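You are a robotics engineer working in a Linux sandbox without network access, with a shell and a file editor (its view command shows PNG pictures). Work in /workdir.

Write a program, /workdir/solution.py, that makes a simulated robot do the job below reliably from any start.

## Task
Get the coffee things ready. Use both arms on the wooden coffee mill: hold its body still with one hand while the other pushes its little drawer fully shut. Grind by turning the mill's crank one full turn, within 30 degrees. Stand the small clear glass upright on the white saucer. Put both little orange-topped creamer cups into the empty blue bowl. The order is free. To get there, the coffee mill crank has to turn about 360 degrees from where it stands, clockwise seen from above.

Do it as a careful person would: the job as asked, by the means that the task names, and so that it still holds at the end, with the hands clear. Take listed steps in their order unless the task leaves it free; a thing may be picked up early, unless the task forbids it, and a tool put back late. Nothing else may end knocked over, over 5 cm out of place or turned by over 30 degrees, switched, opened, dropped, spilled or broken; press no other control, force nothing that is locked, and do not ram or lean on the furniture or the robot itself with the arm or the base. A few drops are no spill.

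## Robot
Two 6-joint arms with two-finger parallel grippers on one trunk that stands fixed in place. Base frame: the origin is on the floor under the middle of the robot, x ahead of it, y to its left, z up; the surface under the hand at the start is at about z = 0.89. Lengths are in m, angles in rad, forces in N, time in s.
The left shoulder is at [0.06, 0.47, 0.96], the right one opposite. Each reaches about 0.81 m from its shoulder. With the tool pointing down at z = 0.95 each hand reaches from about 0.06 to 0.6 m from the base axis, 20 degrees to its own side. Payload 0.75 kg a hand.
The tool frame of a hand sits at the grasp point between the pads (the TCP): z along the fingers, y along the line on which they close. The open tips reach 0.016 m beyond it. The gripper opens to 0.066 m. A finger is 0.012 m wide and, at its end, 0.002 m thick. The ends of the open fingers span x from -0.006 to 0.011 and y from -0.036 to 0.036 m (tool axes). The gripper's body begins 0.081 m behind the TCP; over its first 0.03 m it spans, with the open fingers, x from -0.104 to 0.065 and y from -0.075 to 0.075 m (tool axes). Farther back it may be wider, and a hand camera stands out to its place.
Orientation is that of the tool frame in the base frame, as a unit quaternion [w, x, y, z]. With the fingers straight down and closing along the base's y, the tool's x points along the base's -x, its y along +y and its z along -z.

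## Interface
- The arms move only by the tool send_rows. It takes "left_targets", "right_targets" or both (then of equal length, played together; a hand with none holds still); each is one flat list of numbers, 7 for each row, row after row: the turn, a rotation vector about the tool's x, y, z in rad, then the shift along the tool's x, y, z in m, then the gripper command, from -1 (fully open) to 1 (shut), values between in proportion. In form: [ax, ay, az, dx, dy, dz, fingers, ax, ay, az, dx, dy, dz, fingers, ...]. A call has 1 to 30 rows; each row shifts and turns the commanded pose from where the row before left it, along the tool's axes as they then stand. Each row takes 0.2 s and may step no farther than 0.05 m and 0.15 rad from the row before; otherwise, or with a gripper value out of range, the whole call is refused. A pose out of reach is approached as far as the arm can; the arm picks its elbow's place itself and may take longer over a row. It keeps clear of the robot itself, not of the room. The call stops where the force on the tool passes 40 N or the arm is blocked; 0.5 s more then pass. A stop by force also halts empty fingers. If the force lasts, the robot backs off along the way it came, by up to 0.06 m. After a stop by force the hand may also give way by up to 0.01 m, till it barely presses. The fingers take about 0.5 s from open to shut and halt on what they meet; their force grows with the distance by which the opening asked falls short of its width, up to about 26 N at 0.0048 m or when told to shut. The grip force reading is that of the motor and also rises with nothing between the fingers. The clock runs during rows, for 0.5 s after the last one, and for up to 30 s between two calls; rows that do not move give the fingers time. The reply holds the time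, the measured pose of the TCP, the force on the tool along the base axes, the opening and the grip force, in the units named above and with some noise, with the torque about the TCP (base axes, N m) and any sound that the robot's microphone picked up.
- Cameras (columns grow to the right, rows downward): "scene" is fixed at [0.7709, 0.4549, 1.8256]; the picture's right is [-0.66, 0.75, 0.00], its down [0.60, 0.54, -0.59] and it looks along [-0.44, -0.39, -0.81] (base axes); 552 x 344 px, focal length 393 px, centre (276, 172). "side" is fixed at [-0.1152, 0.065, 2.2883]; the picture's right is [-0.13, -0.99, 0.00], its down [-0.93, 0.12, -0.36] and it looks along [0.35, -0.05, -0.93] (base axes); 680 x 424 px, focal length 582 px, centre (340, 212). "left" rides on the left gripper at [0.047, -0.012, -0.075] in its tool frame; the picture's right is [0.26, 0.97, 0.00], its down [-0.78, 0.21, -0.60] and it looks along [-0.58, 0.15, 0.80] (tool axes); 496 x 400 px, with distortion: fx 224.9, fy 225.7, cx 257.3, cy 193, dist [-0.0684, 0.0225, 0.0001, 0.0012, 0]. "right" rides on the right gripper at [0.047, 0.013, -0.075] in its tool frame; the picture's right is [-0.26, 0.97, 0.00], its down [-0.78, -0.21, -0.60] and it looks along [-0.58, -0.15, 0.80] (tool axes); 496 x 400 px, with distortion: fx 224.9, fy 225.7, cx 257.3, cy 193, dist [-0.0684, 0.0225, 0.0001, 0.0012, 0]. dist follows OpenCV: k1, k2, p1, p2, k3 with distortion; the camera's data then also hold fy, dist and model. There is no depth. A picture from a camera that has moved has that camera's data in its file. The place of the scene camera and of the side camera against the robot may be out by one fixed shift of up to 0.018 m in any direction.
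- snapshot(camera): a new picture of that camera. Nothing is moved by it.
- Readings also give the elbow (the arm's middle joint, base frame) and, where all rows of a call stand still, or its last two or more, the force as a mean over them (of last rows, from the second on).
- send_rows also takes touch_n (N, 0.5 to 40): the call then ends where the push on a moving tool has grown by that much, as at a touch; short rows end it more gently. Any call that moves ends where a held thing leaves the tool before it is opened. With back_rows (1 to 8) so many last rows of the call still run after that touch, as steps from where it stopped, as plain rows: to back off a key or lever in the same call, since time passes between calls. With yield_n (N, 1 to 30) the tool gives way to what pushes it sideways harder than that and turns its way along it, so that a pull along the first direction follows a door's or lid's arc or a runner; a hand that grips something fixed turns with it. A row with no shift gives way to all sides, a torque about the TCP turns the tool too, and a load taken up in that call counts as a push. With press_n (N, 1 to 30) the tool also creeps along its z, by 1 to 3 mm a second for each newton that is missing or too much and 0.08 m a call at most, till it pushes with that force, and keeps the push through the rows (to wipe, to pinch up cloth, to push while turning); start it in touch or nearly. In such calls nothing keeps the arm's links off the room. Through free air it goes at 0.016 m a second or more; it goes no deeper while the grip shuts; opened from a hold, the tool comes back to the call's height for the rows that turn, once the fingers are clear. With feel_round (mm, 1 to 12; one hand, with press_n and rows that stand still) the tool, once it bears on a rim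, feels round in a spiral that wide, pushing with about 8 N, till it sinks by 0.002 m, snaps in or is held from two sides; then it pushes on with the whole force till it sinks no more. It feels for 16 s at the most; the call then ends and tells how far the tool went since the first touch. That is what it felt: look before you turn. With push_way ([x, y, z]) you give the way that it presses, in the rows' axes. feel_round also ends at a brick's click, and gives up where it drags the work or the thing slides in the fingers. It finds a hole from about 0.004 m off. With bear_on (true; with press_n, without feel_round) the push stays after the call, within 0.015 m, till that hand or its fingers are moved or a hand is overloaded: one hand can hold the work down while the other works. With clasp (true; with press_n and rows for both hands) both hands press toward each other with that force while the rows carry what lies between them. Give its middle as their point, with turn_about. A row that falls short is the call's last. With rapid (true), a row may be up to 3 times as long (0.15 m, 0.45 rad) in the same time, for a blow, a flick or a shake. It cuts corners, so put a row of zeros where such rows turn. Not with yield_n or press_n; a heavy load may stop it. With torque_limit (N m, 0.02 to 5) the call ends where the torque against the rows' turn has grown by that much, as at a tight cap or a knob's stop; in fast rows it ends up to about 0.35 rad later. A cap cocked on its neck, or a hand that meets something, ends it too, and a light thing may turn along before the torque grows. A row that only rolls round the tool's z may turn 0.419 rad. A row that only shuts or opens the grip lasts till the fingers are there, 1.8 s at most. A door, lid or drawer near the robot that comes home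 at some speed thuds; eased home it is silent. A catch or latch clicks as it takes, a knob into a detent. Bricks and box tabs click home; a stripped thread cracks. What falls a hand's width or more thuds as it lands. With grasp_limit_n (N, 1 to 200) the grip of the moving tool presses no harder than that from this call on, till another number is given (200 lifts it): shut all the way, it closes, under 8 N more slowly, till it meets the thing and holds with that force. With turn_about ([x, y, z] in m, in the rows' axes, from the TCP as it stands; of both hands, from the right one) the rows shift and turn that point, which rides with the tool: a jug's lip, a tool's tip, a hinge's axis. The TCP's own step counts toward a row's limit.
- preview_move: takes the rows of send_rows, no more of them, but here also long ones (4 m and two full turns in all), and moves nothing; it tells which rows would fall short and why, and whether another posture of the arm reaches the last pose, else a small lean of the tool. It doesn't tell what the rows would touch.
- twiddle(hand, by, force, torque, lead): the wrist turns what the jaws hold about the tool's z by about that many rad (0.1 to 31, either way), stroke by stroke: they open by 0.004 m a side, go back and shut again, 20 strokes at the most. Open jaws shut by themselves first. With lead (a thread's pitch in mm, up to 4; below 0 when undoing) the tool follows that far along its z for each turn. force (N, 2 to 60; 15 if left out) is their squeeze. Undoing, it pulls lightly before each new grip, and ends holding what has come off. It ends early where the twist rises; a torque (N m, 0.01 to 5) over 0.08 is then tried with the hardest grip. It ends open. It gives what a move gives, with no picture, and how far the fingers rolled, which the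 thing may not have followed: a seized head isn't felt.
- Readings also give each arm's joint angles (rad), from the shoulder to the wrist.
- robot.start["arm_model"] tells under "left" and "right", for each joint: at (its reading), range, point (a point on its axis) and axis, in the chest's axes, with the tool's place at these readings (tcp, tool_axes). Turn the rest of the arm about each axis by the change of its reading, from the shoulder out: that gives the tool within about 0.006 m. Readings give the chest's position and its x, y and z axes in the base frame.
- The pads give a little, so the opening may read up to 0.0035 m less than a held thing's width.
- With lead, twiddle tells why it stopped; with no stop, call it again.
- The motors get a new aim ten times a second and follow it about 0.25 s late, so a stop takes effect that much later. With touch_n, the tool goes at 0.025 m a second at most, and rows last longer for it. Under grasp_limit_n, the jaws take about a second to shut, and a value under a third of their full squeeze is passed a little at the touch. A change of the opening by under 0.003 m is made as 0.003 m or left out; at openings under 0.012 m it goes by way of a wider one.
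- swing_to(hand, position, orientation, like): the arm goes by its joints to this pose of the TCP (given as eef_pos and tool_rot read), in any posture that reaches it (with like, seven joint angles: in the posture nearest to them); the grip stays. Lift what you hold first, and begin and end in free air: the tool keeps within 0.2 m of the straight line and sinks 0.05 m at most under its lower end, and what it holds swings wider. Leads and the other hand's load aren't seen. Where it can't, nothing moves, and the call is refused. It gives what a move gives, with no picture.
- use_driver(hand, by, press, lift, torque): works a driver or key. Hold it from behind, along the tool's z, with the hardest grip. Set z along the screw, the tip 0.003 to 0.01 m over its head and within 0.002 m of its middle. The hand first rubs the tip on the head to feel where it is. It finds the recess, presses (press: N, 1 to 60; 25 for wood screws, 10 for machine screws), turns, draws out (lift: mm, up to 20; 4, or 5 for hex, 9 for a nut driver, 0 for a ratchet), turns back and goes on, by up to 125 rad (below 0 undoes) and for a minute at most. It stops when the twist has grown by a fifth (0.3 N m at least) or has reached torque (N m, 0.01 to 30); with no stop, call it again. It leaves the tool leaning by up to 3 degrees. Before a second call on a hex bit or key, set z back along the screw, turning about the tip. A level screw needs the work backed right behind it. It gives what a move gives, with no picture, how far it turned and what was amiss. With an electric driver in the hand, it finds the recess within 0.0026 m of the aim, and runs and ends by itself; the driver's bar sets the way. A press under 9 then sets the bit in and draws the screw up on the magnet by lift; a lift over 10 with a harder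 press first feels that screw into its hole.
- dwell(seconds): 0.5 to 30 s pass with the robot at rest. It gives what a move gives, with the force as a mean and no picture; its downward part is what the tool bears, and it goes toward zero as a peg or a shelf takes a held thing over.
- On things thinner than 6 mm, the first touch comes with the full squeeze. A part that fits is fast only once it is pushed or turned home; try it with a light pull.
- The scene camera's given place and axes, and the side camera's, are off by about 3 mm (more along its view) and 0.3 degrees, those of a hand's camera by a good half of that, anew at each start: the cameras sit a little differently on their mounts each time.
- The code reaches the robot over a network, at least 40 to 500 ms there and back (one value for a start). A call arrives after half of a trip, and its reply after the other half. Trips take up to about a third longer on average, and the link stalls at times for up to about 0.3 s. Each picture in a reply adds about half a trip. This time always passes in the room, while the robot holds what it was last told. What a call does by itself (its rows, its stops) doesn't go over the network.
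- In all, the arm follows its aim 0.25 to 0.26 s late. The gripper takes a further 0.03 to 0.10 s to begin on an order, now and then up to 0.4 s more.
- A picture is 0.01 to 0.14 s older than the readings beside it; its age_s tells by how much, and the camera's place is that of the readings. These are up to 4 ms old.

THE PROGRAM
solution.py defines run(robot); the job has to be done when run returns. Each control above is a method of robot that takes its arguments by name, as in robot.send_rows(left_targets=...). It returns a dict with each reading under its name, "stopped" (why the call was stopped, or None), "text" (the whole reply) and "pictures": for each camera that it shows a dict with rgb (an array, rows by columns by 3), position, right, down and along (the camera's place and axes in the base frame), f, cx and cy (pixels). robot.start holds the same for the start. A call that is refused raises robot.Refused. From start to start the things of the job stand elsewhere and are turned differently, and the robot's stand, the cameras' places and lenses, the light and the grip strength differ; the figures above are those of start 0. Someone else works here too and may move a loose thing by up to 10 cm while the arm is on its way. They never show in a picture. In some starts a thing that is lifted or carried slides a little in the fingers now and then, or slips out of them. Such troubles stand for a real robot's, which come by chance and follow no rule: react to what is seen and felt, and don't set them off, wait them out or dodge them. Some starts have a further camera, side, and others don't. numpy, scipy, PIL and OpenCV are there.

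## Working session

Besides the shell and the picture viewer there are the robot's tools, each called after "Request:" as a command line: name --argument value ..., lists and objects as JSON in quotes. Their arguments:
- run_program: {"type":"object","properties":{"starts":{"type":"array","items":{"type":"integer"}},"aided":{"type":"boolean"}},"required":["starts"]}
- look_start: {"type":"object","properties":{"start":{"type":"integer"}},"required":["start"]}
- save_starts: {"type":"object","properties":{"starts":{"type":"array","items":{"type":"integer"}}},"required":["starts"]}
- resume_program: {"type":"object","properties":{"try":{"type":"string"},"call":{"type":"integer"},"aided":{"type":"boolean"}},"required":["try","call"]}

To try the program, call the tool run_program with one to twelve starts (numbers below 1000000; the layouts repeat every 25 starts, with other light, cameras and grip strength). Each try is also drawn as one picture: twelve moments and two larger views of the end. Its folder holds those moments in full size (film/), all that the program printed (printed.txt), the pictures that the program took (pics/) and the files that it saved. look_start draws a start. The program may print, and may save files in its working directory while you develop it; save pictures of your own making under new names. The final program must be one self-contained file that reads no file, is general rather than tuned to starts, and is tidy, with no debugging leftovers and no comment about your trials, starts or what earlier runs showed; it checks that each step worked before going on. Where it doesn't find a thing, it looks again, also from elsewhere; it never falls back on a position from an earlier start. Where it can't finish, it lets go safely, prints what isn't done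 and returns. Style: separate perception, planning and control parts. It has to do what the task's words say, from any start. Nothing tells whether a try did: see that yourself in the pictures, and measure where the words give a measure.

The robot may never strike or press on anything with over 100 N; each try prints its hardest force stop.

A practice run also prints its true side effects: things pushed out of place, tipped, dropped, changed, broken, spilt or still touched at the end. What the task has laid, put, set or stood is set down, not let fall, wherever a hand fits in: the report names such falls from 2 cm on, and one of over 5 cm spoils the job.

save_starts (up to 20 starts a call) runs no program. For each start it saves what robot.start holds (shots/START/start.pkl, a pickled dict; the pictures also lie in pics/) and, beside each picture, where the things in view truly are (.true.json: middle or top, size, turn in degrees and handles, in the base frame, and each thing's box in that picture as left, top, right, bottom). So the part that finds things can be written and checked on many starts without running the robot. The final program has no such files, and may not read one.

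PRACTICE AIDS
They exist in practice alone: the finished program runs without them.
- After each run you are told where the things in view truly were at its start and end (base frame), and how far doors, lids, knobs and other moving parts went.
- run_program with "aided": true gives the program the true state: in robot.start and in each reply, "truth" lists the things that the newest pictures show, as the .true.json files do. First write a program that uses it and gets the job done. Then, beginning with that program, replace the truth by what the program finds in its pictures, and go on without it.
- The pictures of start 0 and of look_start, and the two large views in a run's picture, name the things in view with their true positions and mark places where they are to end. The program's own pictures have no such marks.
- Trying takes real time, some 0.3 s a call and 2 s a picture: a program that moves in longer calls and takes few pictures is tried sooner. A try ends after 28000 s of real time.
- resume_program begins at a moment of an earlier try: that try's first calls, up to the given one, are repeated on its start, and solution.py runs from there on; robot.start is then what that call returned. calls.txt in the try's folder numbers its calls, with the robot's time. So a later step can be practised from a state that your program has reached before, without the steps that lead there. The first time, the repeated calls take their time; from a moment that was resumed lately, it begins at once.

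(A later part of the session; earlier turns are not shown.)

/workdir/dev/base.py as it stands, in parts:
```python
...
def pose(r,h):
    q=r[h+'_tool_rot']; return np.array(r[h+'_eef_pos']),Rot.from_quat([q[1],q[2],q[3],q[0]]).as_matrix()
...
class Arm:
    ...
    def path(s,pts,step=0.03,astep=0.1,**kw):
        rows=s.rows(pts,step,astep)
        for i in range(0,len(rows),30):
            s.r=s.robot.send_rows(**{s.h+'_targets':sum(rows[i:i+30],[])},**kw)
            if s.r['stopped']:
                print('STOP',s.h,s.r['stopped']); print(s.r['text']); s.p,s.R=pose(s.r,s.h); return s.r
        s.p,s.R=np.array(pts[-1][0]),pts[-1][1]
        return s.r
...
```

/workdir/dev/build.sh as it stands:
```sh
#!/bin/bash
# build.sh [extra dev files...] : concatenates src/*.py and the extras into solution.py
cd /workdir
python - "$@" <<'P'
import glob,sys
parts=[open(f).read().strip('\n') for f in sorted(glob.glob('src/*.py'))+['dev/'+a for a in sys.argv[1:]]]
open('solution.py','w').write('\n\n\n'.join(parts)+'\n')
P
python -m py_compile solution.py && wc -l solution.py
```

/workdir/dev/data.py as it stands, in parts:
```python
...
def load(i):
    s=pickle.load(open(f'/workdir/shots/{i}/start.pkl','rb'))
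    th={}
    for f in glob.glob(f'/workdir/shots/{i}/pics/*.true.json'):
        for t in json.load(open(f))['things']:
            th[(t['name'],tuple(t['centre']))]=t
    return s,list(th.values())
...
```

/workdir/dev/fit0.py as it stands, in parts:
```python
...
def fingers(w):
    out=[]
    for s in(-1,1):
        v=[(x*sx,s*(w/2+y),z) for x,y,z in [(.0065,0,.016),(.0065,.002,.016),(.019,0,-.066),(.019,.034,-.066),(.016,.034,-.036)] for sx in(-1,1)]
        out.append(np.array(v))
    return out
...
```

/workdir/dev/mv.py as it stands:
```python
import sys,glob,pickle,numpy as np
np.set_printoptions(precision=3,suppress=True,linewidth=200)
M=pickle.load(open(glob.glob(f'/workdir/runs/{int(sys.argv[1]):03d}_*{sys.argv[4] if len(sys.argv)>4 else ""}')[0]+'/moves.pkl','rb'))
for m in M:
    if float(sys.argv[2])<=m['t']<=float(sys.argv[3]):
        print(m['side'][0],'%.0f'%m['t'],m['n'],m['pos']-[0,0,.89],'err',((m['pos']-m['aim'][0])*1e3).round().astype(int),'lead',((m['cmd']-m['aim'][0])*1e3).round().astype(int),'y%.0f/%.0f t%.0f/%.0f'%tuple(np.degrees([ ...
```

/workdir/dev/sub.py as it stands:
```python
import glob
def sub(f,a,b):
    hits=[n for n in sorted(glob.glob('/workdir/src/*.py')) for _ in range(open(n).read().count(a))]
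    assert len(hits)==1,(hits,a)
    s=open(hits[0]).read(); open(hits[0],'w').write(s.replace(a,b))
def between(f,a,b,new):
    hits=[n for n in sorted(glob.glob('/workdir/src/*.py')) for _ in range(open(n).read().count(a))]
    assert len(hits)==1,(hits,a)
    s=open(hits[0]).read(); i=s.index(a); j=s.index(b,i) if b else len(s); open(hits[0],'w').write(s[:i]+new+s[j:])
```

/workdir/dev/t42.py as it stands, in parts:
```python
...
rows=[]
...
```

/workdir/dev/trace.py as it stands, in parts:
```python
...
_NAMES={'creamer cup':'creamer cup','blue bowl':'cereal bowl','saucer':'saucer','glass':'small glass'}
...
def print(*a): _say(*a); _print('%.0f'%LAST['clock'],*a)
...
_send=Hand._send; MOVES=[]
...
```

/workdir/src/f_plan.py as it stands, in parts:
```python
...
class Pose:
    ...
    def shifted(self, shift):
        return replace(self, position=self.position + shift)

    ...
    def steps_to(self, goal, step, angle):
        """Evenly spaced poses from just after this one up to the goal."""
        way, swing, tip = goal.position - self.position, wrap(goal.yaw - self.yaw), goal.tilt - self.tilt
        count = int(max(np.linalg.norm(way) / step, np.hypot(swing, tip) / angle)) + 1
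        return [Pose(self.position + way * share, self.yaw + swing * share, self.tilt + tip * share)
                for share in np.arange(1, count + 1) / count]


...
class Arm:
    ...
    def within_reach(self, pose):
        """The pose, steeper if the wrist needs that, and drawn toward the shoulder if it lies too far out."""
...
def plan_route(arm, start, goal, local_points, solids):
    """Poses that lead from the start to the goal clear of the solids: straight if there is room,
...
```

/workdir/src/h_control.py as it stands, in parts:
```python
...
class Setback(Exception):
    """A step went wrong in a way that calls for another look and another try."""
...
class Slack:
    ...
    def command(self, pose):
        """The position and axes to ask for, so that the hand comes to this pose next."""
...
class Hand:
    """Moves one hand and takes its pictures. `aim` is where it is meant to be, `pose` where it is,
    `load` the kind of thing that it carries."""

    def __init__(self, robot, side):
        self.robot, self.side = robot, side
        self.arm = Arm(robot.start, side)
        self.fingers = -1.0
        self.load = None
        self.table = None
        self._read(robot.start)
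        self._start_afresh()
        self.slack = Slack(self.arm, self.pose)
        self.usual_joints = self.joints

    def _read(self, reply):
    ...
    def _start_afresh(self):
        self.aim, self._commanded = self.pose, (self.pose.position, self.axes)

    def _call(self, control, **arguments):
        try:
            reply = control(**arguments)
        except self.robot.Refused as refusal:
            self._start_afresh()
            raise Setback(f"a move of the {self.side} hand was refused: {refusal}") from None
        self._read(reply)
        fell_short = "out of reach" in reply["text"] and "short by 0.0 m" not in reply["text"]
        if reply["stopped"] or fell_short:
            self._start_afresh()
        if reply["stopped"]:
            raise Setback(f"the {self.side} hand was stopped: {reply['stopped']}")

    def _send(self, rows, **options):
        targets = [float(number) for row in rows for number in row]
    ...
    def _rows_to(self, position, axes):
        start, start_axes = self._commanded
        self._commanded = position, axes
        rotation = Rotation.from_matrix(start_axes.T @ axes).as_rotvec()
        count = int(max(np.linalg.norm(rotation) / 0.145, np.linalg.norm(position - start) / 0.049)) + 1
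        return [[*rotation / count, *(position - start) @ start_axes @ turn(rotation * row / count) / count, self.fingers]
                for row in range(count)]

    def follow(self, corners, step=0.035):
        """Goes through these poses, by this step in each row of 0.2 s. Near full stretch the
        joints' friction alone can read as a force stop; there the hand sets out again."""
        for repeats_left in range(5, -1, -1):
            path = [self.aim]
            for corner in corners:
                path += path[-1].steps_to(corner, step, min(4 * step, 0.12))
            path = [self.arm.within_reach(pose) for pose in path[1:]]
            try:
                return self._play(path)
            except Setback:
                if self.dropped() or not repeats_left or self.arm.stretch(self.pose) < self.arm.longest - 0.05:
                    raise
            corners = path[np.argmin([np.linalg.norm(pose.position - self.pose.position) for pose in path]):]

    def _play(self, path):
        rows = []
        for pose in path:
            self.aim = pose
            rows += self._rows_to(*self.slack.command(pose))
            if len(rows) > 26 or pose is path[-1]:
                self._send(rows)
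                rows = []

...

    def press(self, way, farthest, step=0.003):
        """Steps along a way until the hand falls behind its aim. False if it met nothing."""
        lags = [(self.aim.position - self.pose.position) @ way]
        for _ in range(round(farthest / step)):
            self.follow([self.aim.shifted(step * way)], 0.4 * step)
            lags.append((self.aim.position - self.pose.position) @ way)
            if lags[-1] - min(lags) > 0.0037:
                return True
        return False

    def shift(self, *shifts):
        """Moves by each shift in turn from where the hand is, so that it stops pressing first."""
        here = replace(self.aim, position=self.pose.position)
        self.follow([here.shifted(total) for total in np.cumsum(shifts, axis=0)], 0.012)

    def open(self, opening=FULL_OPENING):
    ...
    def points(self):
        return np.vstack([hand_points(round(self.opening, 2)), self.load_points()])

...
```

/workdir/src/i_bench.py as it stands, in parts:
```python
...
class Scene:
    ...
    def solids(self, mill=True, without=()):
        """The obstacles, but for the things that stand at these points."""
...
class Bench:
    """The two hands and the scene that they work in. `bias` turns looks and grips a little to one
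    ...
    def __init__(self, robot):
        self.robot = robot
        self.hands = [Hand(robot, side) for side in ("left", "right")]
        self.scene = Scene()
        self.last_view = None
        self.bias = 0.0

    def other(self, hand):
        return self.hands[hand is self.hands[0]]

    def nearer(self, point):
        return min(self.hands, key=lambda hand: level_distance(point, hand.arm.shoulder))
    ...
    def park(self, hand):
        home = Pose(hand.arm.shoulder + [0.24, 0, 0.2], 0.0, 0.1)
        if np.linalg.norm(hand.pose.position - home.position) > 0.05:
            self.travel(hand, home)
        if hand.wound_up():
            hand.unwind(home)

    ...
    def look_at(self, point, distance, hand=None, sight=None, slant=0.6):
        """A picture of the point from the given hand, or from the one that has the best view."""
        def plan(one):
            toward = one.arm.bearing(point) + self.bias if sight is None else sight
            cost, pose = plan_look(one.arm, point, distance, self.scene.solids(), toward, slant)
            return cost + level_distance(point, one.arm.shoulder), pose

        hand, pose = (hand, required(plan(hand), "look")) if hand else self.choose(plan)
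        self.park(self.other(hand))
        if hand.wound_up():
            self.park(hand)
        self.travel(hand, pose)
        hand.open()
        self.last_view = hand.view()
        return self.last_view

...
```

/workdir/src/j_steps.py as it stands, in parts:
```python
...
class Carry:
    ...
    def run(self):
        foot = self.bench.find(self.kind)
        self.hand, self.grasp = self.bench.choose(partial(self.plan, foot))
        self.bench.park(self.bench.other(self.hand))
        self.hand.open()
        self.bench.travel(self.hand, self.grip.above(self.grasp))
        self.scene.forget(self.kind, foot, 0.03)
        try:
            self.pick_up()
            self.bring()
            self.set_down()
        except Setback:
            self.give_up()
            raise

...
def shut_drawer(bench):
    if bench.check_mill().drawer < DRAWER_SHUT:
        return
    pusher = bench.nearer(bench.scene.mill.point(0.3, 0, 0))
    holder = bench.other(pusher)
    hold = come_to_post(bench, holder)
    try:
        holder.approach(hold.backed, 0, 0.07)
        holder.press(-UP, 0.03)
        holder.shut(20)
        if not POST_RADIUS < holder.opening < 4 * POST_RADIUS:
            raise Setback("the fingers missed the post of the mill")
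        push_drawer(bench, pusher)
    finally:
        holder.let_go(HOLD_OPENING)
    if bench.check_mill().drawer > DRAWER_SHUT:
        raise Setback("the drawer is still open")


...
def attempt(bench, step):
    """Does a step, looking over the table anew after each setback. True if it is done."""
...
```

```bash
cd /workdir/dev && python - <<'E'
from sub import *
between('h','    def press(self, way, farthest','    def shift(self','''    def press(self, way, farthest, step=0.003):
        """Steps along a way until the hand is held back or pushed aside, or its load slides in the
        fingers. False if it met nothing."""
        lags, opening = [self.aim.position - self.pose.position], self.opening
        for _ in range(round(farthest / step)):
            try:
                self._play(self.aim.steps_to(self.aim.shifted(step * way), 0.4 * step, 1))
            except Setback:
                return True
            lags.append(self.aim.position - self.pose.position)
            if np.linalg.norm(lags[-1] - lags, axis=1).max() > 0.006 or self.opening < opening - 0.002:
                return True
        return False

''')
sub('h','''        for pose in path:
            self.aim = pose
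            rows += self._rows_to(*self.slack.command(pose))
''','''        for pose in path:
            self.aim = self.arm.within_reach(pose)
            rows += self._rows_to(*self.slack.command(self.aim))
''')
sub('h','''            path = [self.arm.within_reach(pose) for pose in path[1:]]
''','''            path = path[1:]
''')
sub('h','''        if reply["stopped"]:
            raise Setback(f"the {self.side}''','''        if reply["stopped"]:
            self.partner._read(reply)
            self.partner._start_afresh()
            raise Setback(f"the {self.side}''')
sub('h','''        self.table = None
        self._read(robot.start)''','''        self.table = None
        self.partner = None
        self._read(robot.start)''')
sub('h','''    `load` the kind of thing that it carries."""''','''    `load` the kind of thing that it carries, `partner` the other hand."""''')
sub('i','''        self.hands = [Hand(robot, side) for side in ("left", "right")]
''','''        self.hands = left, right = Hand(robot, "left"), Hand(robot, "right")
        left.partner, right.partner = right, left
''')
sub('i','''    def other(self, hand):
        return self.hands[hand is self.hands[0]]

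''','')
sub('i','self.park(self.other(hand))','self.park(hand.partner)')
sub('j','self.bench.park(self.bench.other(self.hand))','self.bench.park(self.hand.partner)')
sub('j','holder = bench.other(pusher)','holder = pusher.partner')
E
grep -n "other(" ../src/*.py; ./build.sh hook.py trace.py; grep -h "stopped" ../runs/02*/trace.txt | sed -e 's/.*!! stopped [0-9]* //' -e 's/row [0-9]*//' -e 's/at [0-9]* N//' | sort | uniq -c | sort -rn | cut -c1-260
```

```text
1936 solution.py
     11 stopped in  (left hand): the force on the tool passed its limit  (the readings are from after the stop); the commanded pose is now the measured one
      7 stopped in  (right hand): the held thing left the tool; the commanded pose is now the measured one
      1 stopped in  (right hand): the force on the tool passed its limit  (the readings are from after the stop); the commanded pose is now the measured one
      1  311 #42 A stroke ended early: the right hand was stopped: stopped in  (right hand): the held thing left the tool; the commanded pose is now the measured one
      1  288 #47 A stroke ended early: the right hand was stopped: stopped in  (right hand): the held thing left the tool; the commanded pose is now the measured one
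      1  276 #38 A stroke ended early: the right hand was stopped: stopped in  (right hand): the held thing left the tool; the commanded pose is now the measured one
      1  255 #52 Setback: the right hand was stopped: stopped in  (right hand): the held thing left the tool; the commanded pose is now the measured one
      1  232 #49 Setback: the right hand was stopped: stopped in  (right hand): the held thing left the tool; the commanded pose is now the measured one
      1  216 #32 A stroke ended early: the right hand was stopped: stopped in  (right hand): the held thing left the tool; the commanded pose is now the measured one
      1  201 #30 A stroke ended early: the right hand was stopped: stopped in  (right hand): the held thing left the tool; the commanded pose is now the measured one
      1  166 #30 Setback: the left hand was stopped: stopped in  (left hand): the force on the tool passed its limit  (the readings are from after the stop); the commanded pose is now the measured one
```

```bash
cd /workdir/dev && cat > t47.py <<'E'
from rp import *
import os
for d in sorted(glob.glob('/workdir/runs/02[2-9]*')+glob.glob('/workdir/runs/0[3-9]*')):
    if not os.path.exists(d+'/log.pkl'): continue
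    if len(sys.argv)>1 and int(d.split('/')[-1][:3])<int(sys.argv[1]): continue
    L=pickle.load(open(d+'/log.pkl','rb'))['log']; out=[]
    for i,e in enumerate(L):
        if e['cam'] in('scene','side'): continue
        r=e['r'];h=e['h'];w=r[h+'_gripper_width']
        for c in e.get('calls',[]):
            if c[0]=='locate' and c[1][0] in('blue bowl',) and w<0.06:
                p=np.array(r[h+'_eef_pos'])
                t=min(e['truth']['creamer cup'],key=lambda t:np.linalg.norm(t['centre']-p)); dd=np.array(t['centre'])-p
                out.append('%.0f/%d'%(dd[2]*1e3,t['tilt']))
    if out: print(d.split('start')[-1]+':',' '.join(out),end='; ')
E
python t47.py; echo; python mv.py 29 330 365 start56 | cut -c1-120
```

```text
14: -11/4 -15/2; 15: -15/8 -11/1; 18: -12/5 -13/3; 19: -12/0 -11/0; 21: -14/0 -12/1; 24: -10/17 -13/1; 41: -9/15 -7/3; 47: -9/14 -10/4; 0: -14/1 -15/0; 1: -14/1 -14/1; 14: -19/1 -18/1; 19: -9/2 -11/0; 1: -15/1 -15/0; 14: -16/1 -16/1; 16: -2/14 -9/1; 19: -13/0 -13/0; 41: -6/15 -10/2; 5: -10/0 -11/1; 7: -5/16 -6/6; 11: -22/15 -20/3; 14: -18/3 -17/2; 27: -11/1 -10/2; 28: -25/13 -24/5; 31: -14/15 -14/5; 33: -13/1 -18/12; 35: -14/5 -13/5; 41: -6/16 -7/10; 25: -16/1 -11/1; 26: -14/0 -15/1; 29: -6/4 -9/3; 30: -16/0 -13/0; 34: -16/14 -14/0; 37: -17/5 -16/0; 38: -9/1 -10/1; 41: -8/15 -12/2; 29: -9/1 -10/1; 40: -15/4 -16/1; 42: -16/15 -13/1; 43: -9/8 -8/3; 44: -15/0 -10/1; 45: -14/1; 46: -12/8 -15/2; 48: 4/15 -3/7; 49: -14/15 -10/4; 57: -19/17 -5/6; 43: -11/5 -7/3; 45: -14/0; 57: -17/23 -7/8; 45: -14/0 -12/4; 50: -16/1 -12/1; 51: -15/1 -17/0; 52: -11/3 -12/5; 53: -22/12 -22/4; 54: -8/2 -11/1; 55: -10/1 -16/0; 56: -12/15 -10/5; 57: -5/17 -5/7; 59: -14/14 -15/0; 
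r 331 24 [ 0.435 -0.001  0.229] err [  5  -2 -11] lead [0 1 4] y25/25 t50/50 s0.551 F24 w0.023 
r 332 1 [0.432 0.002 0.232] err [ 1  1 -8] lead [0 1 4] y25/25 t50/50 s0.553 F21 w0.052 
r 334 7 [ 0.391 -0.014  0.268] err [ 1  3 -8] lead [-3 -7 14] y25/25 t50/50 s0.545 F24 w0.052 
r 336 6 [ 0.383 -0.059  0.214] err [-1  2 -6] lead [-4 -4 12] y59/59 t40/40 s0.496 F20 w0.052 
r 337 1 [ 0.382 -0.06   0.214] err [-2  2 -6] lead [-4 -4 12] y59/59 t40/40 s0.495 F19 w0.066 
r 340 4 [ 0.393 -0.062  0.344] err [ 0  3 -3] lead [1 1 2] y59/59 t50/50 s0.552 F23 w0.066 
r 342 7 [ 0.471 -0.211  0.198] err [-1  3 -2] lead [-1 -1 -4] y50/50 t20/20 s0.526 F5 w0.066 
r 344 3 [ 0.446 -0.291  0.189] err [ 1  5 -1] lead [-5 -2  9] y52/52 t10/10 s0.505 F18 w0.066 
r 347 9 [ 0.434 -0.307  0.118] err [-1 -1 -4] lead [-3 -2  4] y7/7 t44/45 s0.337 F13 w0.066 
r 349 5 [ 0.434 -0.313  0.06 ] err [-2  0 -3] lead [-2 -1 -6] y7/7 t45/45 s0.303 F7 w0.066 
r 350 1 [ 0.44  -0.316  0.065] err [-1 -1 -3] lead [2 1 1] y7/7 t45/45 s0.308 F13 w0.066 
r 351 2 [ 0.454 -0.313  0.06 ] err [-1  0 -1] lead [2 1 1] y7/7 t45/45 s0.319 F12 w0.066 
r 352 3 [ 0.47  -0.312  0.054] err [-1  0 -1] lead [2 1 1] y7/7 t45/45 s0.330 F13 w0.066 
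r 354 3 [ 0.486 -0.31   0.047] err [ 0  0 -1] lead [2 1 1] y7/7 t45/45 s0.341 F10 w0.066 
r 355 1 [ 0.487 -0.31   0.047] err [ 1  0 -1] lead [2 1 1] y7/7 t45/45 s0.342 F8 w0.052 
r 357 5 [ 0.489 -0.31   0.097] err [ 1  0 -6] lead [ 1  1 14] y7/7 t45/45 s0.364 F11 w0.053 
r 358 6 [ 0.518 -0.213  0.106] err [ 1 -2 -4] lead [2 1 2] y29/30 t45/45 s0.424 F16 w0.053 
r 361 7 [ 0.564 -0.194  0.089] err [-2  0 -5] lead [-2 -1 -4] y29/29 t44/45 s0.464 F6 w0.053 
r 362 1 [ 0.566 -0.194  0.083] err [-2 -1 -4] lead [-2 -1 -4] y29/29 t44/45 s0.464 F8 w0.053 
r 363 3 [ 0.567 -0.194  0.083] err [-1  0 -1] lead [-2 -1 -4] y29/29 t45/45 s0.463 F8 w0.053 
r 364 3 [ 0.568 -0.193  0.083] err [0 0 2] lead [-2 -1 -4] y29/29 t45/45 s0.463 F11 w0.053 
r 365 1 [ 0.568 -0.193  0.079] err [-1  0 -2] lead [-2 -1 -4] y29/29 t45/45 s0.462 F5 w0.066 
```

```bash
cd /workdir/dev && cat > slip.py <<'E'
_travel=Bench.travel; DONE=set(); SLIP={'glass','creamer cup'}
def _travel2(self,hand,goal,step=0.035):
    if hand.load and hand.load.name in SLIP and hand.load.name not in DONE:
        DONE.add(hand.load.name)
        route=plan_route(hand.arm,hand.aim,goal,hand.points(),self.scene.solids()); path=[hand.aim]
        for c in route: path+=path[-1].steps_to(c,step,.08)
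        k=max(2,int(len(path)*np.random.default_rng(int(LAST['clock']*1000)).uniform(.2,.8))); rows=[]
        for n,p in enumerate(path[1:k+2]):
            hand.aim=hand.arm.within_reach(p); hand.fingers=-1.0 if n>=k-2 else 1.0
            rows+=hand._rows_to(*hand.slack.command(hand.aim))
        for a in range(0,len(rows),28): hand._send(rows[a:a+28])
        hand.fingers=1.0
        hand._send([[0]*6+[1.0]])
        hand.robot.snapshot(camera='scene')
        print('SLIP',hand.load.name,hand.pose.position,hand.opening,[(t['centre'],t['tilt']) for t in TRUTH[_NAMES[hand.load.name]]])
        raise Setback('the held thing left the tool')
    _travel(self,hand,goal,step)
Bench.travel=_travel2
def _run(robot):
    bench=Bench(robot)
    for step in (put_cups_in_bowl,stand_glass_on_saucer):
        if not attempt(bench,step): print('Not done',step.__name__)
E
./build.sh hook.py trace.py slip.py
```

```text
1960 solution.py
```

Request:
run_program --starts '[0,3,8,12]' --aided true

```text
start 0: the program ran to its end; ended at 585 s after 293 calls; force stops 0; side effects: none; picture: runs/030_start0/film.png
truly, at the start (base frame, m): hand coffee mill middle [0.45, -0.005, 0.981], turned -150.0 degrees; coffee mill drawer middle [0.416, 0.054, 0.924], slid to 0.06 (shut 0.0, open 0.08); coffee mill crank middle [0.4, -0.034, 1.103], turned to -0.0 degrees (shut 0.0, open 360.0); small glass middle [0.381, -0.38, 0.935], turned 81.0 degrees; saucer middle [0.502, -0.236, 0.902], turned -28.0 degrees; creamer cup middle [0.408, 0.245, 0.911], turned 146.0 degrees; cereal bowl middle [0.596, 0.251, 0.92], turned -22.0 degrees; creamer cup middle [0.337, 0.357, 0.911], turned -107.0 degrees; basting brush middle [0.565, -0.586, 0.897], turned 90.0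 degrees
truly, at the end (base frame, m): hand coffee mill middle [0.45, -0.005, 0.981], turned -150.0 degrees; coffee mill drawer middle [0.416, 0.054, 0.924], slid to 0.06 (shut 0.0, open 0.08); coffee mill crank middle [0.4, -0.034, 1.103], turned to -0.0 degrees (shut 0.0, open 360.0); small glass middle [0.503, -0.238, 0.94], turned 66.0 degrees; saucer middle [0.502, -0.236, 0.902], turned -28.0 degrees; creamer cup middle [0.609, 0.247, 0.917], turned 111.0 degrees; cereal bowl middle [0.596, 0.251, 0.92], turned -22.0 degrees; creamer cup middle [0.38, 0.351, 0.912], turned -100.0 degrees; coffee mill hopper middle [0.45, -0.005, 1.011], turned 90.0 degrees; cream jug middle [0.694, -0.255, 0.955], turned -90.0 degrees; basting brush middle [0.565, -0.586, 0.897], turned 90.0 degrees; orange half middle [0.72, -0.54, 0.908], turned 90.0 degrees
truly, parts that move: coffee mill drawer slides from 0 (shut) to 80 (open) mm: 60 at the start, 60 to 60 on the way, 60 at the end; coffee mill crank turns from 0 (shut) to 360 (open) degrees: -0 at the start, -0 to -0 on the way, -0 at the end; thermometer button slides from 0 (shut) to 4 (open) mm: -0 at the start, -0 to -0 on the way, -0 at the end; kitchen scale tare button slides from 0 (shut) to 2 (open) mm: -0 at the start, -0 to -0 on the way, -0 at the end; citrus press ram slides from 0 (shut) to 60 (open) mm: 0 at the start, 0 to 0 on the way, 0 at the end; butter churn crank turns from 0 (shut) to 360 (open) degrees: -0 at the start, -0 to -0 on the way, -0 at the end; butter churn lid turns from 0 (shut) to 100 (open) degrees: -0 at the start, -0 to -0 on the way, -0 at the end; churn paddle turns from 0 (shut) to 360 (open) degrees: -0 at the start, -0 to -0 on the way, -0 at the end
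40 SLIP creamer cup [0.3532 0.3496 0.9973] 0.0007 [([0.408, 0.245, 0.911], 0), ([0.38, 0.351, 0.912], 79)]
46 Setback: the held thing left the tool
169 Setback: the creamer cup is not to be seen
245 Setback: the creamer cup is not to be seen
327 Setback: the creamer cup is not to be seen
409 Setback: the creamer cup is not to be seen
490 Setback: the creamer cup is not to be seen
490 Not done put_cups_in_bowl
523 SLIP glass [ 0.416  -0.3195  1.0053] 0.0 [([0.389, -0.371, 0.935], 0)]
529 Setback: the held thing left the tool

start 3: the program ran to its end; ended at 406 s after 236 calls; force stops 0; side effects: small glass tipped; picture: runs/030_start3/film.png
truly, at the start (base frame, m): hand coffee mill middle [0.556, 0.05, 0.981], turned -150.0 degrees; coffee mill drawer middle [0.522, 0.109, 0.924], slid to 0.06 (shut 0.0, open 0.08); coffee mill crank middle [0.506, 0.021, 1.103], turned to -0.0 degrees (shut 0.0, open 360.0); small glass middle [0.345, -0.152, 0.935], turned 170.0 degrees; saucer middle [0.56, -0.215, 0.902], turned -162.0 degrees; creamer cup middle [0.536, 0.297, 0.911], turned 1.0 degrees; cereal bowl middle [0.757, 0.234, 0.92], turned 171.0 degrees; creamer cup middle [0.464, 0.237, 0.911], turned 168.0 degrees; basting brush middle [0.565, -0.436, 0.897], turned 90.0 degrees; oil dish middle [0.565, -0.61, 0.908], turned 90.0 degrees
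truly, at the end (base frame, m): hand coffee mill middle [0.556, 0.05, 0.981], turned -150.0 degrees; coffee mill drawer middle [0.522, 0.109, 0.924], slid to 0.06 (shut 0.0, open 0.08); coffee mill crank middle [0.506, 0.021, 1.103], turned to -0.0 degrees (shut 0.0, open 360.0); small glass middle [0.484, -0.265, 0.917], turned -157.0 degrees; saucer middle [0.56, -0.215, 0.902], turned -162.0 degrees; creamer cup middle [0.773, 0.231, 0.918], turned -42.0 degrees; cereal bowl middle [0.757, 0.234, 0.92], turned 171.0 degrees; creamer cup middle [0.729, 0.24, 0.928], turned 159.0 degrees; basting brush middle [0.565, -0.436, 0.897], turned 90.0 degrees; oil dish middle [0.565, -0.61, 0.908], turned 90.0 degrees
truly, parts that move: coffee mill drawer slides from 0 (shut) to 80 (open) mm: 60 at the start, 60 to 60 on the way, 60 at the end; coffee mill crank turns from 0 (shut) to 360 (open) degrees: -0 at the start, -0 to -0 on the way, -0 at the end; thermometer button slides from 0 (shut) to 4 (open) mm: -0 at the start, -0 to -0 on the way, -0 at the end; kitchen scale tare button slides from 0 (shut) to 2 (open) mm: -0 at the start, -0 to -0 on the way, -0 at the end; citrus press ram slides from 0 (shut) to 60 (open) mm: 0 at the start, 0 to 0 on the way, 0 at the end; butter churn crank turns from 0 (shut) to 360 (open) degrees: -0 at the start, -0 to -0 on the way, -0 at the end; butter churn lid turns from 0 (shut) to 100 (open) degrees: -0 at the start, -0 to -0 on the way, -0 at the end
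38 SLIP creamer cup [0.638  0.236  1.0054] 0.0 [([0.536, 0.297, 0.911], 0), ([0.627, 0.231, 0.911], 0)]
42 Setback: the held thing left the tool
157 SLIP glass [ 0.4983 -0.2295  0.9989] 0.0036 [([0.474, -0.243, 0.937], 53)]
161 Setback: the held thing left the tool
205 Setback: the glass is not to be seen
256 Setback: the glass is not to be seen
307 Setback: the glass is not to be seen
357 Setback: the glass is not to be seen
406 Setback: the glass is not to be seen
406 Not done stand_glass_on_saucer

start 8: the program ran to its end; ended at 412 s after 293 calls; force stops 0; side effects: none; picture: runs/030_start8/film.png
truly, at the start (base frame, m): hand coffee mill middle [0.45, 0.03, 0.981], turned -150.0 degrees; coffee mill drawer middle [0.416, 0.089, 0.924], slid to 0.06 (shut 0.0, open 0.08); coffee mill crank middle [0.4, 0.001, 1.103], turned to -0.0 degrees (shut 0.0, open 360.0); small glass middle [0.42, -0.229, 0.935], turned -157.0 degrees; saucer middle [0.55, -0.17, 0.902], turned -90.0 degrees; creamer cup middle [0.314, 0.359, 0.911], turned 11.0 degrees; cereal bowl middle [0.607, 0.243, 0.92], turned -152.0 degrees; creamer cup middle [0.295, 0.268, 0.911], turned -121.0 degrees; basting brush middle [0.565, -0.586, 0.897], turned 90.0 degrees
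truly, at the end (base frame, m): hand coffee mill middle [0.45, 0.03, 0.981], turned -150.0 degrees; coffee mill drawer middle [0.416, 0.089, 0.924], slid to 0.06 (shut 0.0, open 0.08); coffee mill crank middle [0.4, 0.001, 1.103], turned to -0.0 degrees (shut 0.0, open 360.0); small glass middle [0.548, -0.169, 0.94], turned 148.0 degrees; saucer middle [0.55, -0.17, 0.902], turned -90.0 degrees; creamer cup middle [0.419, 0.3, 0.912], turned 36.0 degrees; cereal bowl middle [0.607, 0.243, 0.92], turned -152.0 degrees; creamer cup middle [0.619, 0.236, 0.917], turned -147.0 degrees; cream jug middle [0.694, -0.22, 0.955], turned -90.0 degrees; coffee mill hopper middle [0.45, 0.03, 1.011], turned 90.0 degrees; basting brush middle [0.565, -0.586, 0.897], turned 90.0 degrees; orange half middle [0.72, -0.54, 0.908], turned 90.0 degrees
truly, parts that move: coffee mill drawer slides from 0 (shut) to 80 (open) mm: 60 at the start, 60 to 60 on the way, 60 at the end; coffee mill crank turns from 0 (shut) to 360 (open) degrees: -0 at the start, -0 to -0 on the way, -0 at the end; thermometer button slides from 0 (shut) to 4 (open) mm: -0 at the start, -0 to -0 on the way, -0 at the end; kitchen scale tare button slides from 0 (shut) to 2 (open) mm: -0 at the start, -0 to -0 on the way, -0 at the end; citrus press ram slides from 0 (shut) to 60 (open) mm: 0 at the start, 0 to 0 on the way, 0 at the end; butter churn crank turns from 0 (shut) to 360 (open) degrees: -0 at the start, -0 to -0 on the way, -0 at the end; butter churn lid turns from 0 (shut) to 100 (open) degrees: -0 at the start, -0 to -0 on the way, -0 at the end; churn paddle turns from 0 (shut) to 360 (open) degrees: -0 at the start, -0 to -0 on the way, -0 at the end
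31 SLIP creamer cup [0.4608 0.3006 0.9981] 0.0 [([0.419, 0.3, 0.912], 79), ([0.295, 0.268, 0.911], 0)]
36 Setback: the held thing left the tool
119 Setback: the creamer cup is not to be seen
180 Setback: the creamer cup is not to be seen
235 Setback: the creamer cup is not to be seen
294 Setback: the creamer cup is not to be seen
347 Setback: the creamer cup is not to be seen
347 Not done put_cups_in_bowl
370 SLIP glass [ 0.4702 -0.212   1.004 ] 0.0 [([0.421, -0.23, 0.935], 0)]
374 Setback: the held thing left the tool

start 12: the program ran to its end; ended at 441 s after 250 calls; force stops 0; side effects: none; picture: runs/030_start12/film.png
truly, at the start (base frame, m): hand coffee mill middle [0.45, 0.022, 0.981], turned -150.0 degrees; coffee mill drawer middle [0.416, 0.081, 0.924], slid to 0.06 (shut 0.0, open 0.08); coffee mill crank middle [0.4, -0.007, 1.103], turned to -0.0 degrees (shut 0.0, open 360.0); small glass middle [0.401, -0.282, 0.935], turned -159.0 degrees; saucer middle [0.55, -0.178, 0.902], turned -90.0 degrees; creamer cup middle [0.404, 0.313, 0.911], turned 175.0 degrees; cereal bowl middle [0.643, 0.142, 0.92], turned -177.0 degrees; creamer cup middle [0.307, 0.198, 0.911], turned 36.0 degrees; basting brush middle [0.565, -0.636, 0.897], turned 90.0 degrees
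truly, at the end (base frame, m): hand coffee mill middle [0.45, 0.022, 0.981], turned -150.0 degrees; coffee mill drawer middle [0.416, 0.081, 0.924], slid to 0.06 (shut 0.0, open 0.08); coffee mill crank middle [0.4, -0.007, 1.103], turned to -0.0 degrees (shut 0.0, open 360.0); small glass middle [0.547, -0.171, 0.94], turned 166.0 degrees; saucer middle [0.55, -0.178, 0.902], turned -90.0 degrees; creamer cup middle [0.423, 0.278, 0.912], turned 119.0 degrees; cereal bowl middle [0.642, 0.143, 0.92], turned -176.0 degrees; creamer cup middle [0.651, 0.135, 0.917], turned 101.0 degrees; cream jug middle [0.694, -0.228, 0.955], turned -90.0 degrees; coffee mill hopper middle [0.45, 0.022, 1.011], turned 90.0 degrees; basting brush middle [0.565, -0.636, 0.897], turned 90.0 degrees
truly, parts that move: coffee mill drawer slides from 0 (shut) to 80 (open) mm: 60 at the start, 60 to 60 on the way, 60 at the end; coffee mill crank turns from 0 (shut) to 360 (open) degrees: -0 at the start, -0 to -0 on the way, -0 at the end; thermometer button slides from 0 (shut) to 4 (open) mm: -0 at the start, -0 to -0 on the way, -0 at the end; kitchen scale tare button slides from 0 (shut) to 2 (open) mm: -0 at the start, -0 to -0 on the way, -0 at the end; butter churn crank turns from 0 (shut) to 360 (open) degrees: -0 at the start, -0 to -0 on the way, -0 at the end; citrus press ram slides from 0 (shut) to 60 (open) mm: 0 at the start, 0 to 0 on the way, 0 at the end; butter churn lid turns from 0 (shut) to 100 (open) degrees: -0 at the start, -0 to -0 on the way, -0 at the end; churn paddle turns from 0 (shut) to 360 (open) degrees: -0 at the start, -0 to -0 on the way, -0 at the end
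23 Setback: the creamer cup is no longer in front of the hand
59 SLIP creamer cup [0.4205 0.2429 0.9687] 0.0 [([0.423, 0.278, 0.912], 79), ([0.307, 0.198, 0.911], 0)]
63 Setback: the held thing left the tool
164 Setback: the creamer cup is not to be seen
226 Setback: the creamer cup is not to be seen
293 Setback: the creamer cup is not to be seen
357 Setback: the creamer cup is not to be seen
357 Not done put_cups_in_bowl
387 SLIP glass [ 0.46   -0.2316  0.9966] 0.0 [([0.408, -0.273, 0.935], 0)]
391 Setback: the held thing left the tool
```

```bash
cd /workdir/dev && ./build.sh hook.py trace.py && cat t11.py && (time python t11.py 0 > o0.txt) 2>&1 | grep real & cd /workdir/dev; python t11.py 1 > o1.txt; wait; cat o0.txt o1.txt | cut -c1-170 | tail -70
```

```text
1936 solution.py
from lib import *
t0=time.time(); R={}
NAMES={'creamer cup':'creamer cup','blue bowl':'cereal bowl','saucer':'saucer','glass':'small glass'}
for i in starts()[int(sys.argv[1])::2]:
  s,th=load(i); tr=T(th,'hand coffee mill')[0]
  for cams in (('scene',),('scene','side')):
    V=[View(s['pictures'][c]) for c in cams]; m=find_mill(V)
    if m is None or level_distance(m.foot,tr)>.035 or abs(wrap(m.yaw-np.radians(120)))>.05: print(i,cams,'mill',m); continue
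    for v in V:
        for p in outline_corners(MILL[0],m): v.hide(p,1)
    sc=Scene(); sc.mill=m
    for kind,feet in sc.feet.items():
        k=kind.count; n=NAMES[kind.name]
        F=find_round(V,kind,k+1,sc.taken(kind)); tr_=T(th,n)
        d=[min(level_distance(f,t) for t in tr_) for f,_ in F]
        feet+=[f for f,_ in F[:k]]
        R.setdefault((n,len(cams)),[]).append((max(d[:k]),F[k-1][1],F[k][1] if len(F)>k else 0))
        if max(d[:k])>.035 : print(i,len(cams),n,[(f[:2].round(2).tolist(),round(float(s),2),round(x,3)) for (f,s),x in zip(F,d)])
print(time.time()-t0)
for c in R: print(c,np.percentile(R[c],[0,10,50,90,100],axis=0).round(3).T.tolist())
real	3m4.233s
22 1 creamer cup [([0.59, -0.55], 0.71, 0.964), ([0.4, 0.4], 0.65, 0.015), ([0.3, 0.36], 0.59, 0.016)]
30 1 creamer cup [([0.39, 0.31], 0.68, 0.019), ([0.57, -0.57], 0.59, 0.875), ([0.25, 0.25], 0.5, 0.022)]
52 1 small glass [([0.6, -0.42], 0.44, 0.368), ([0.54, -0.2], 0.36, 0.226)]
183.78645205497742
('cereal bowl', 1) [[0.005, 0.008, 0.013, 0.019, 0.023], [0.825, 0.889, 0.951, 0.993, 1.0], [0.224, 0.24, 0.318, 0.381, 0.438]]
('saucer', 1) [[0.002, 0.009, 0.013, 0.023, 0.03], [0.876, 0.996, 1.0, 1.0, 1.0], [0.359, 0.413, 0.517, 0.588, 0.628]]
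('creamer cup', 1) [[0.003, 0.007, 0.014, 0.027, 0.964], [0.592, 0.596, 0.81, 0.915, 0.993], [0.239, 0.281, 0.387, 0.599, 0.755]]
('small glass', 1) [[0.001, 0.005, 0.014, 0.029, 0.368], [0.439, 0.612, 0.856, 0.944, 0.97], [0.363, 0.391, 0.485, 0.589, 0.683]]
('cereal bowl', 2) [[0.007, 0.009, 0.013, 0.018, 0.02], [0.956, 0.972, 0.987, 0.998, 1.0], [0.222, 0.251, 0.299, 0.356, 0.398]]
('saucer', 2) [[0.006, 0.009, 0.013, 0.018, 0.022], [0.968, 0.99, 1.0, 1.0, 1.0], [0.333, 0.378, 0.433, 0.479, 0.56]]
('creamer cup', 2) [[0.007, 0.009, 0.012, 0.017, 0.02], [0.632, 0.679, 0.874, 0.933, 0.981], [0.228, 0.242, 0.338, 0.548, 0.596]]
('small glass', 2) [[0.004, 0.009, 0.014, 0.02, 0.025], [0.617, 0.678, 0.85, 0.915, 0.948], [0.38, 0.396, 0.455, 0.539, 0.573]]
1 1 creamer cup [([0.28, 0.09], 0.73, 0.012), ([0.67, -0.54], 0.45, 0.743), ([0.69, -0.52], 0.43, 0.741)]
5 1 creamer cup [([0.42, 0.33], 0.83, 0.016), ([0.62, -0.54], 0.74, 0.865), ([0.59, -0.58], 0.73, 0.896)]
11 1 creamer cup [([0.64, 0.33], 0.63, 0.012), ([0.73, -0.54], 0.59, 0.868), ([0.39, 0.31], 0.58, 0.015)]
25 1 saucer [([0.48, -0.26], 1.0, 0.036), ([0.68, -0.46], 0.58, 0.286)]
25 1 small glass [([0.35, -0.41], 0.81, 0.047), ([0.54, -0.6], 0.6, 0.271)]
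27 1 small glass [([0.34, -0.13], 0.53, 0.062), ([0.42, 0.48], 0.52, 0.678)]
47 1 creamer cup [([0.41, 0.42], 0.82, 0.003), ([0.58, -0.54], 0.69, 0.953), ([0.3, 0.37], 0.64, 0.006)]
53 1 creamer cup [([0.52, 0.29], 0.83, 0.022), ([0.59, -0.56], 0.73, 0.806), ([0.45, 0.23], 0.7, 0.02)]
59 1 small glass [([0.36, -0.4], 0.45, 0.179), ([0.46, -0.27], 0.41, 0.014)]
181.67150497436523
('cereal bowl', 1) [[0.002, 0.009, 0.015, 0.021, 0.031], [0.853, 0.877, 0.938, 0.999, 1.0], [0.255, 0.259, 0.313, 0.369, 0.44]]
('saucer', 1) [[0.003, 0.01, 0.017, 0.023, 0.036], [0.861, 0.957, 1.0, 1.0, 1.0], [0.36, 0.413, 0.525, 0.563, 0.648]]
('creamer cup', 1) [[0.004, 0.009, 0.017, 0.812, 0.953], [0.445, 0.571, 0.742, 0.931, 0.98], [0.17, 0.298, 0.409, 0.717, 0.833]]
('small glass', 1) [[0.004, 0.011, 0.018, 0.028, 0.179], [0.44, 0.524, 0.841, 0.958, 0.967], [0.351, 0.428, 0.508, 0.605, 0.695]]
('cereal bowl', 2) [[0.009, 0.011, 0.015, 0.019, 0.021], [0.907, 0.965, 0.984, 1.0, 1.0], [0.224, 0.253, 0.298, 0.325, 0.339]]
('saucer', 2) [[0.007, 0.009, 0.013, 0.018, 0.03], [0.965, 0.989, 1.0, 1.0, 1.0], [0.314, 0.392, 0.437, 0.513, 0.616]]
('creamer cup', 2) [[0.011, 0.012, 0.014, 0.018, 0.028], [0.66, 0.718, 0.86, 0.943, 0.984], [0.203, 0.24, 0.361, 0.63, 0.74]]
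('small glass', 2) [[0.003, 0.01, 0.015, 0.02, 0.033], [0.554, 0.71, 0.863, 0.934, 0.944], [0.384, 0.403, 0.458, 0.502, 0.586]]
```

```bash
cd /workdir/dev && cat > noside.py <<'E'
_run2=_run
def _run(robot):
    robot.start=dict(robot.start,pictures={k:v for k,v in robot.start['pictures'].items() if k!='side'})
    _run2(robot)
E
./build.sh hook.py trace.py noside.py
```

```text
1942 solution.py
```

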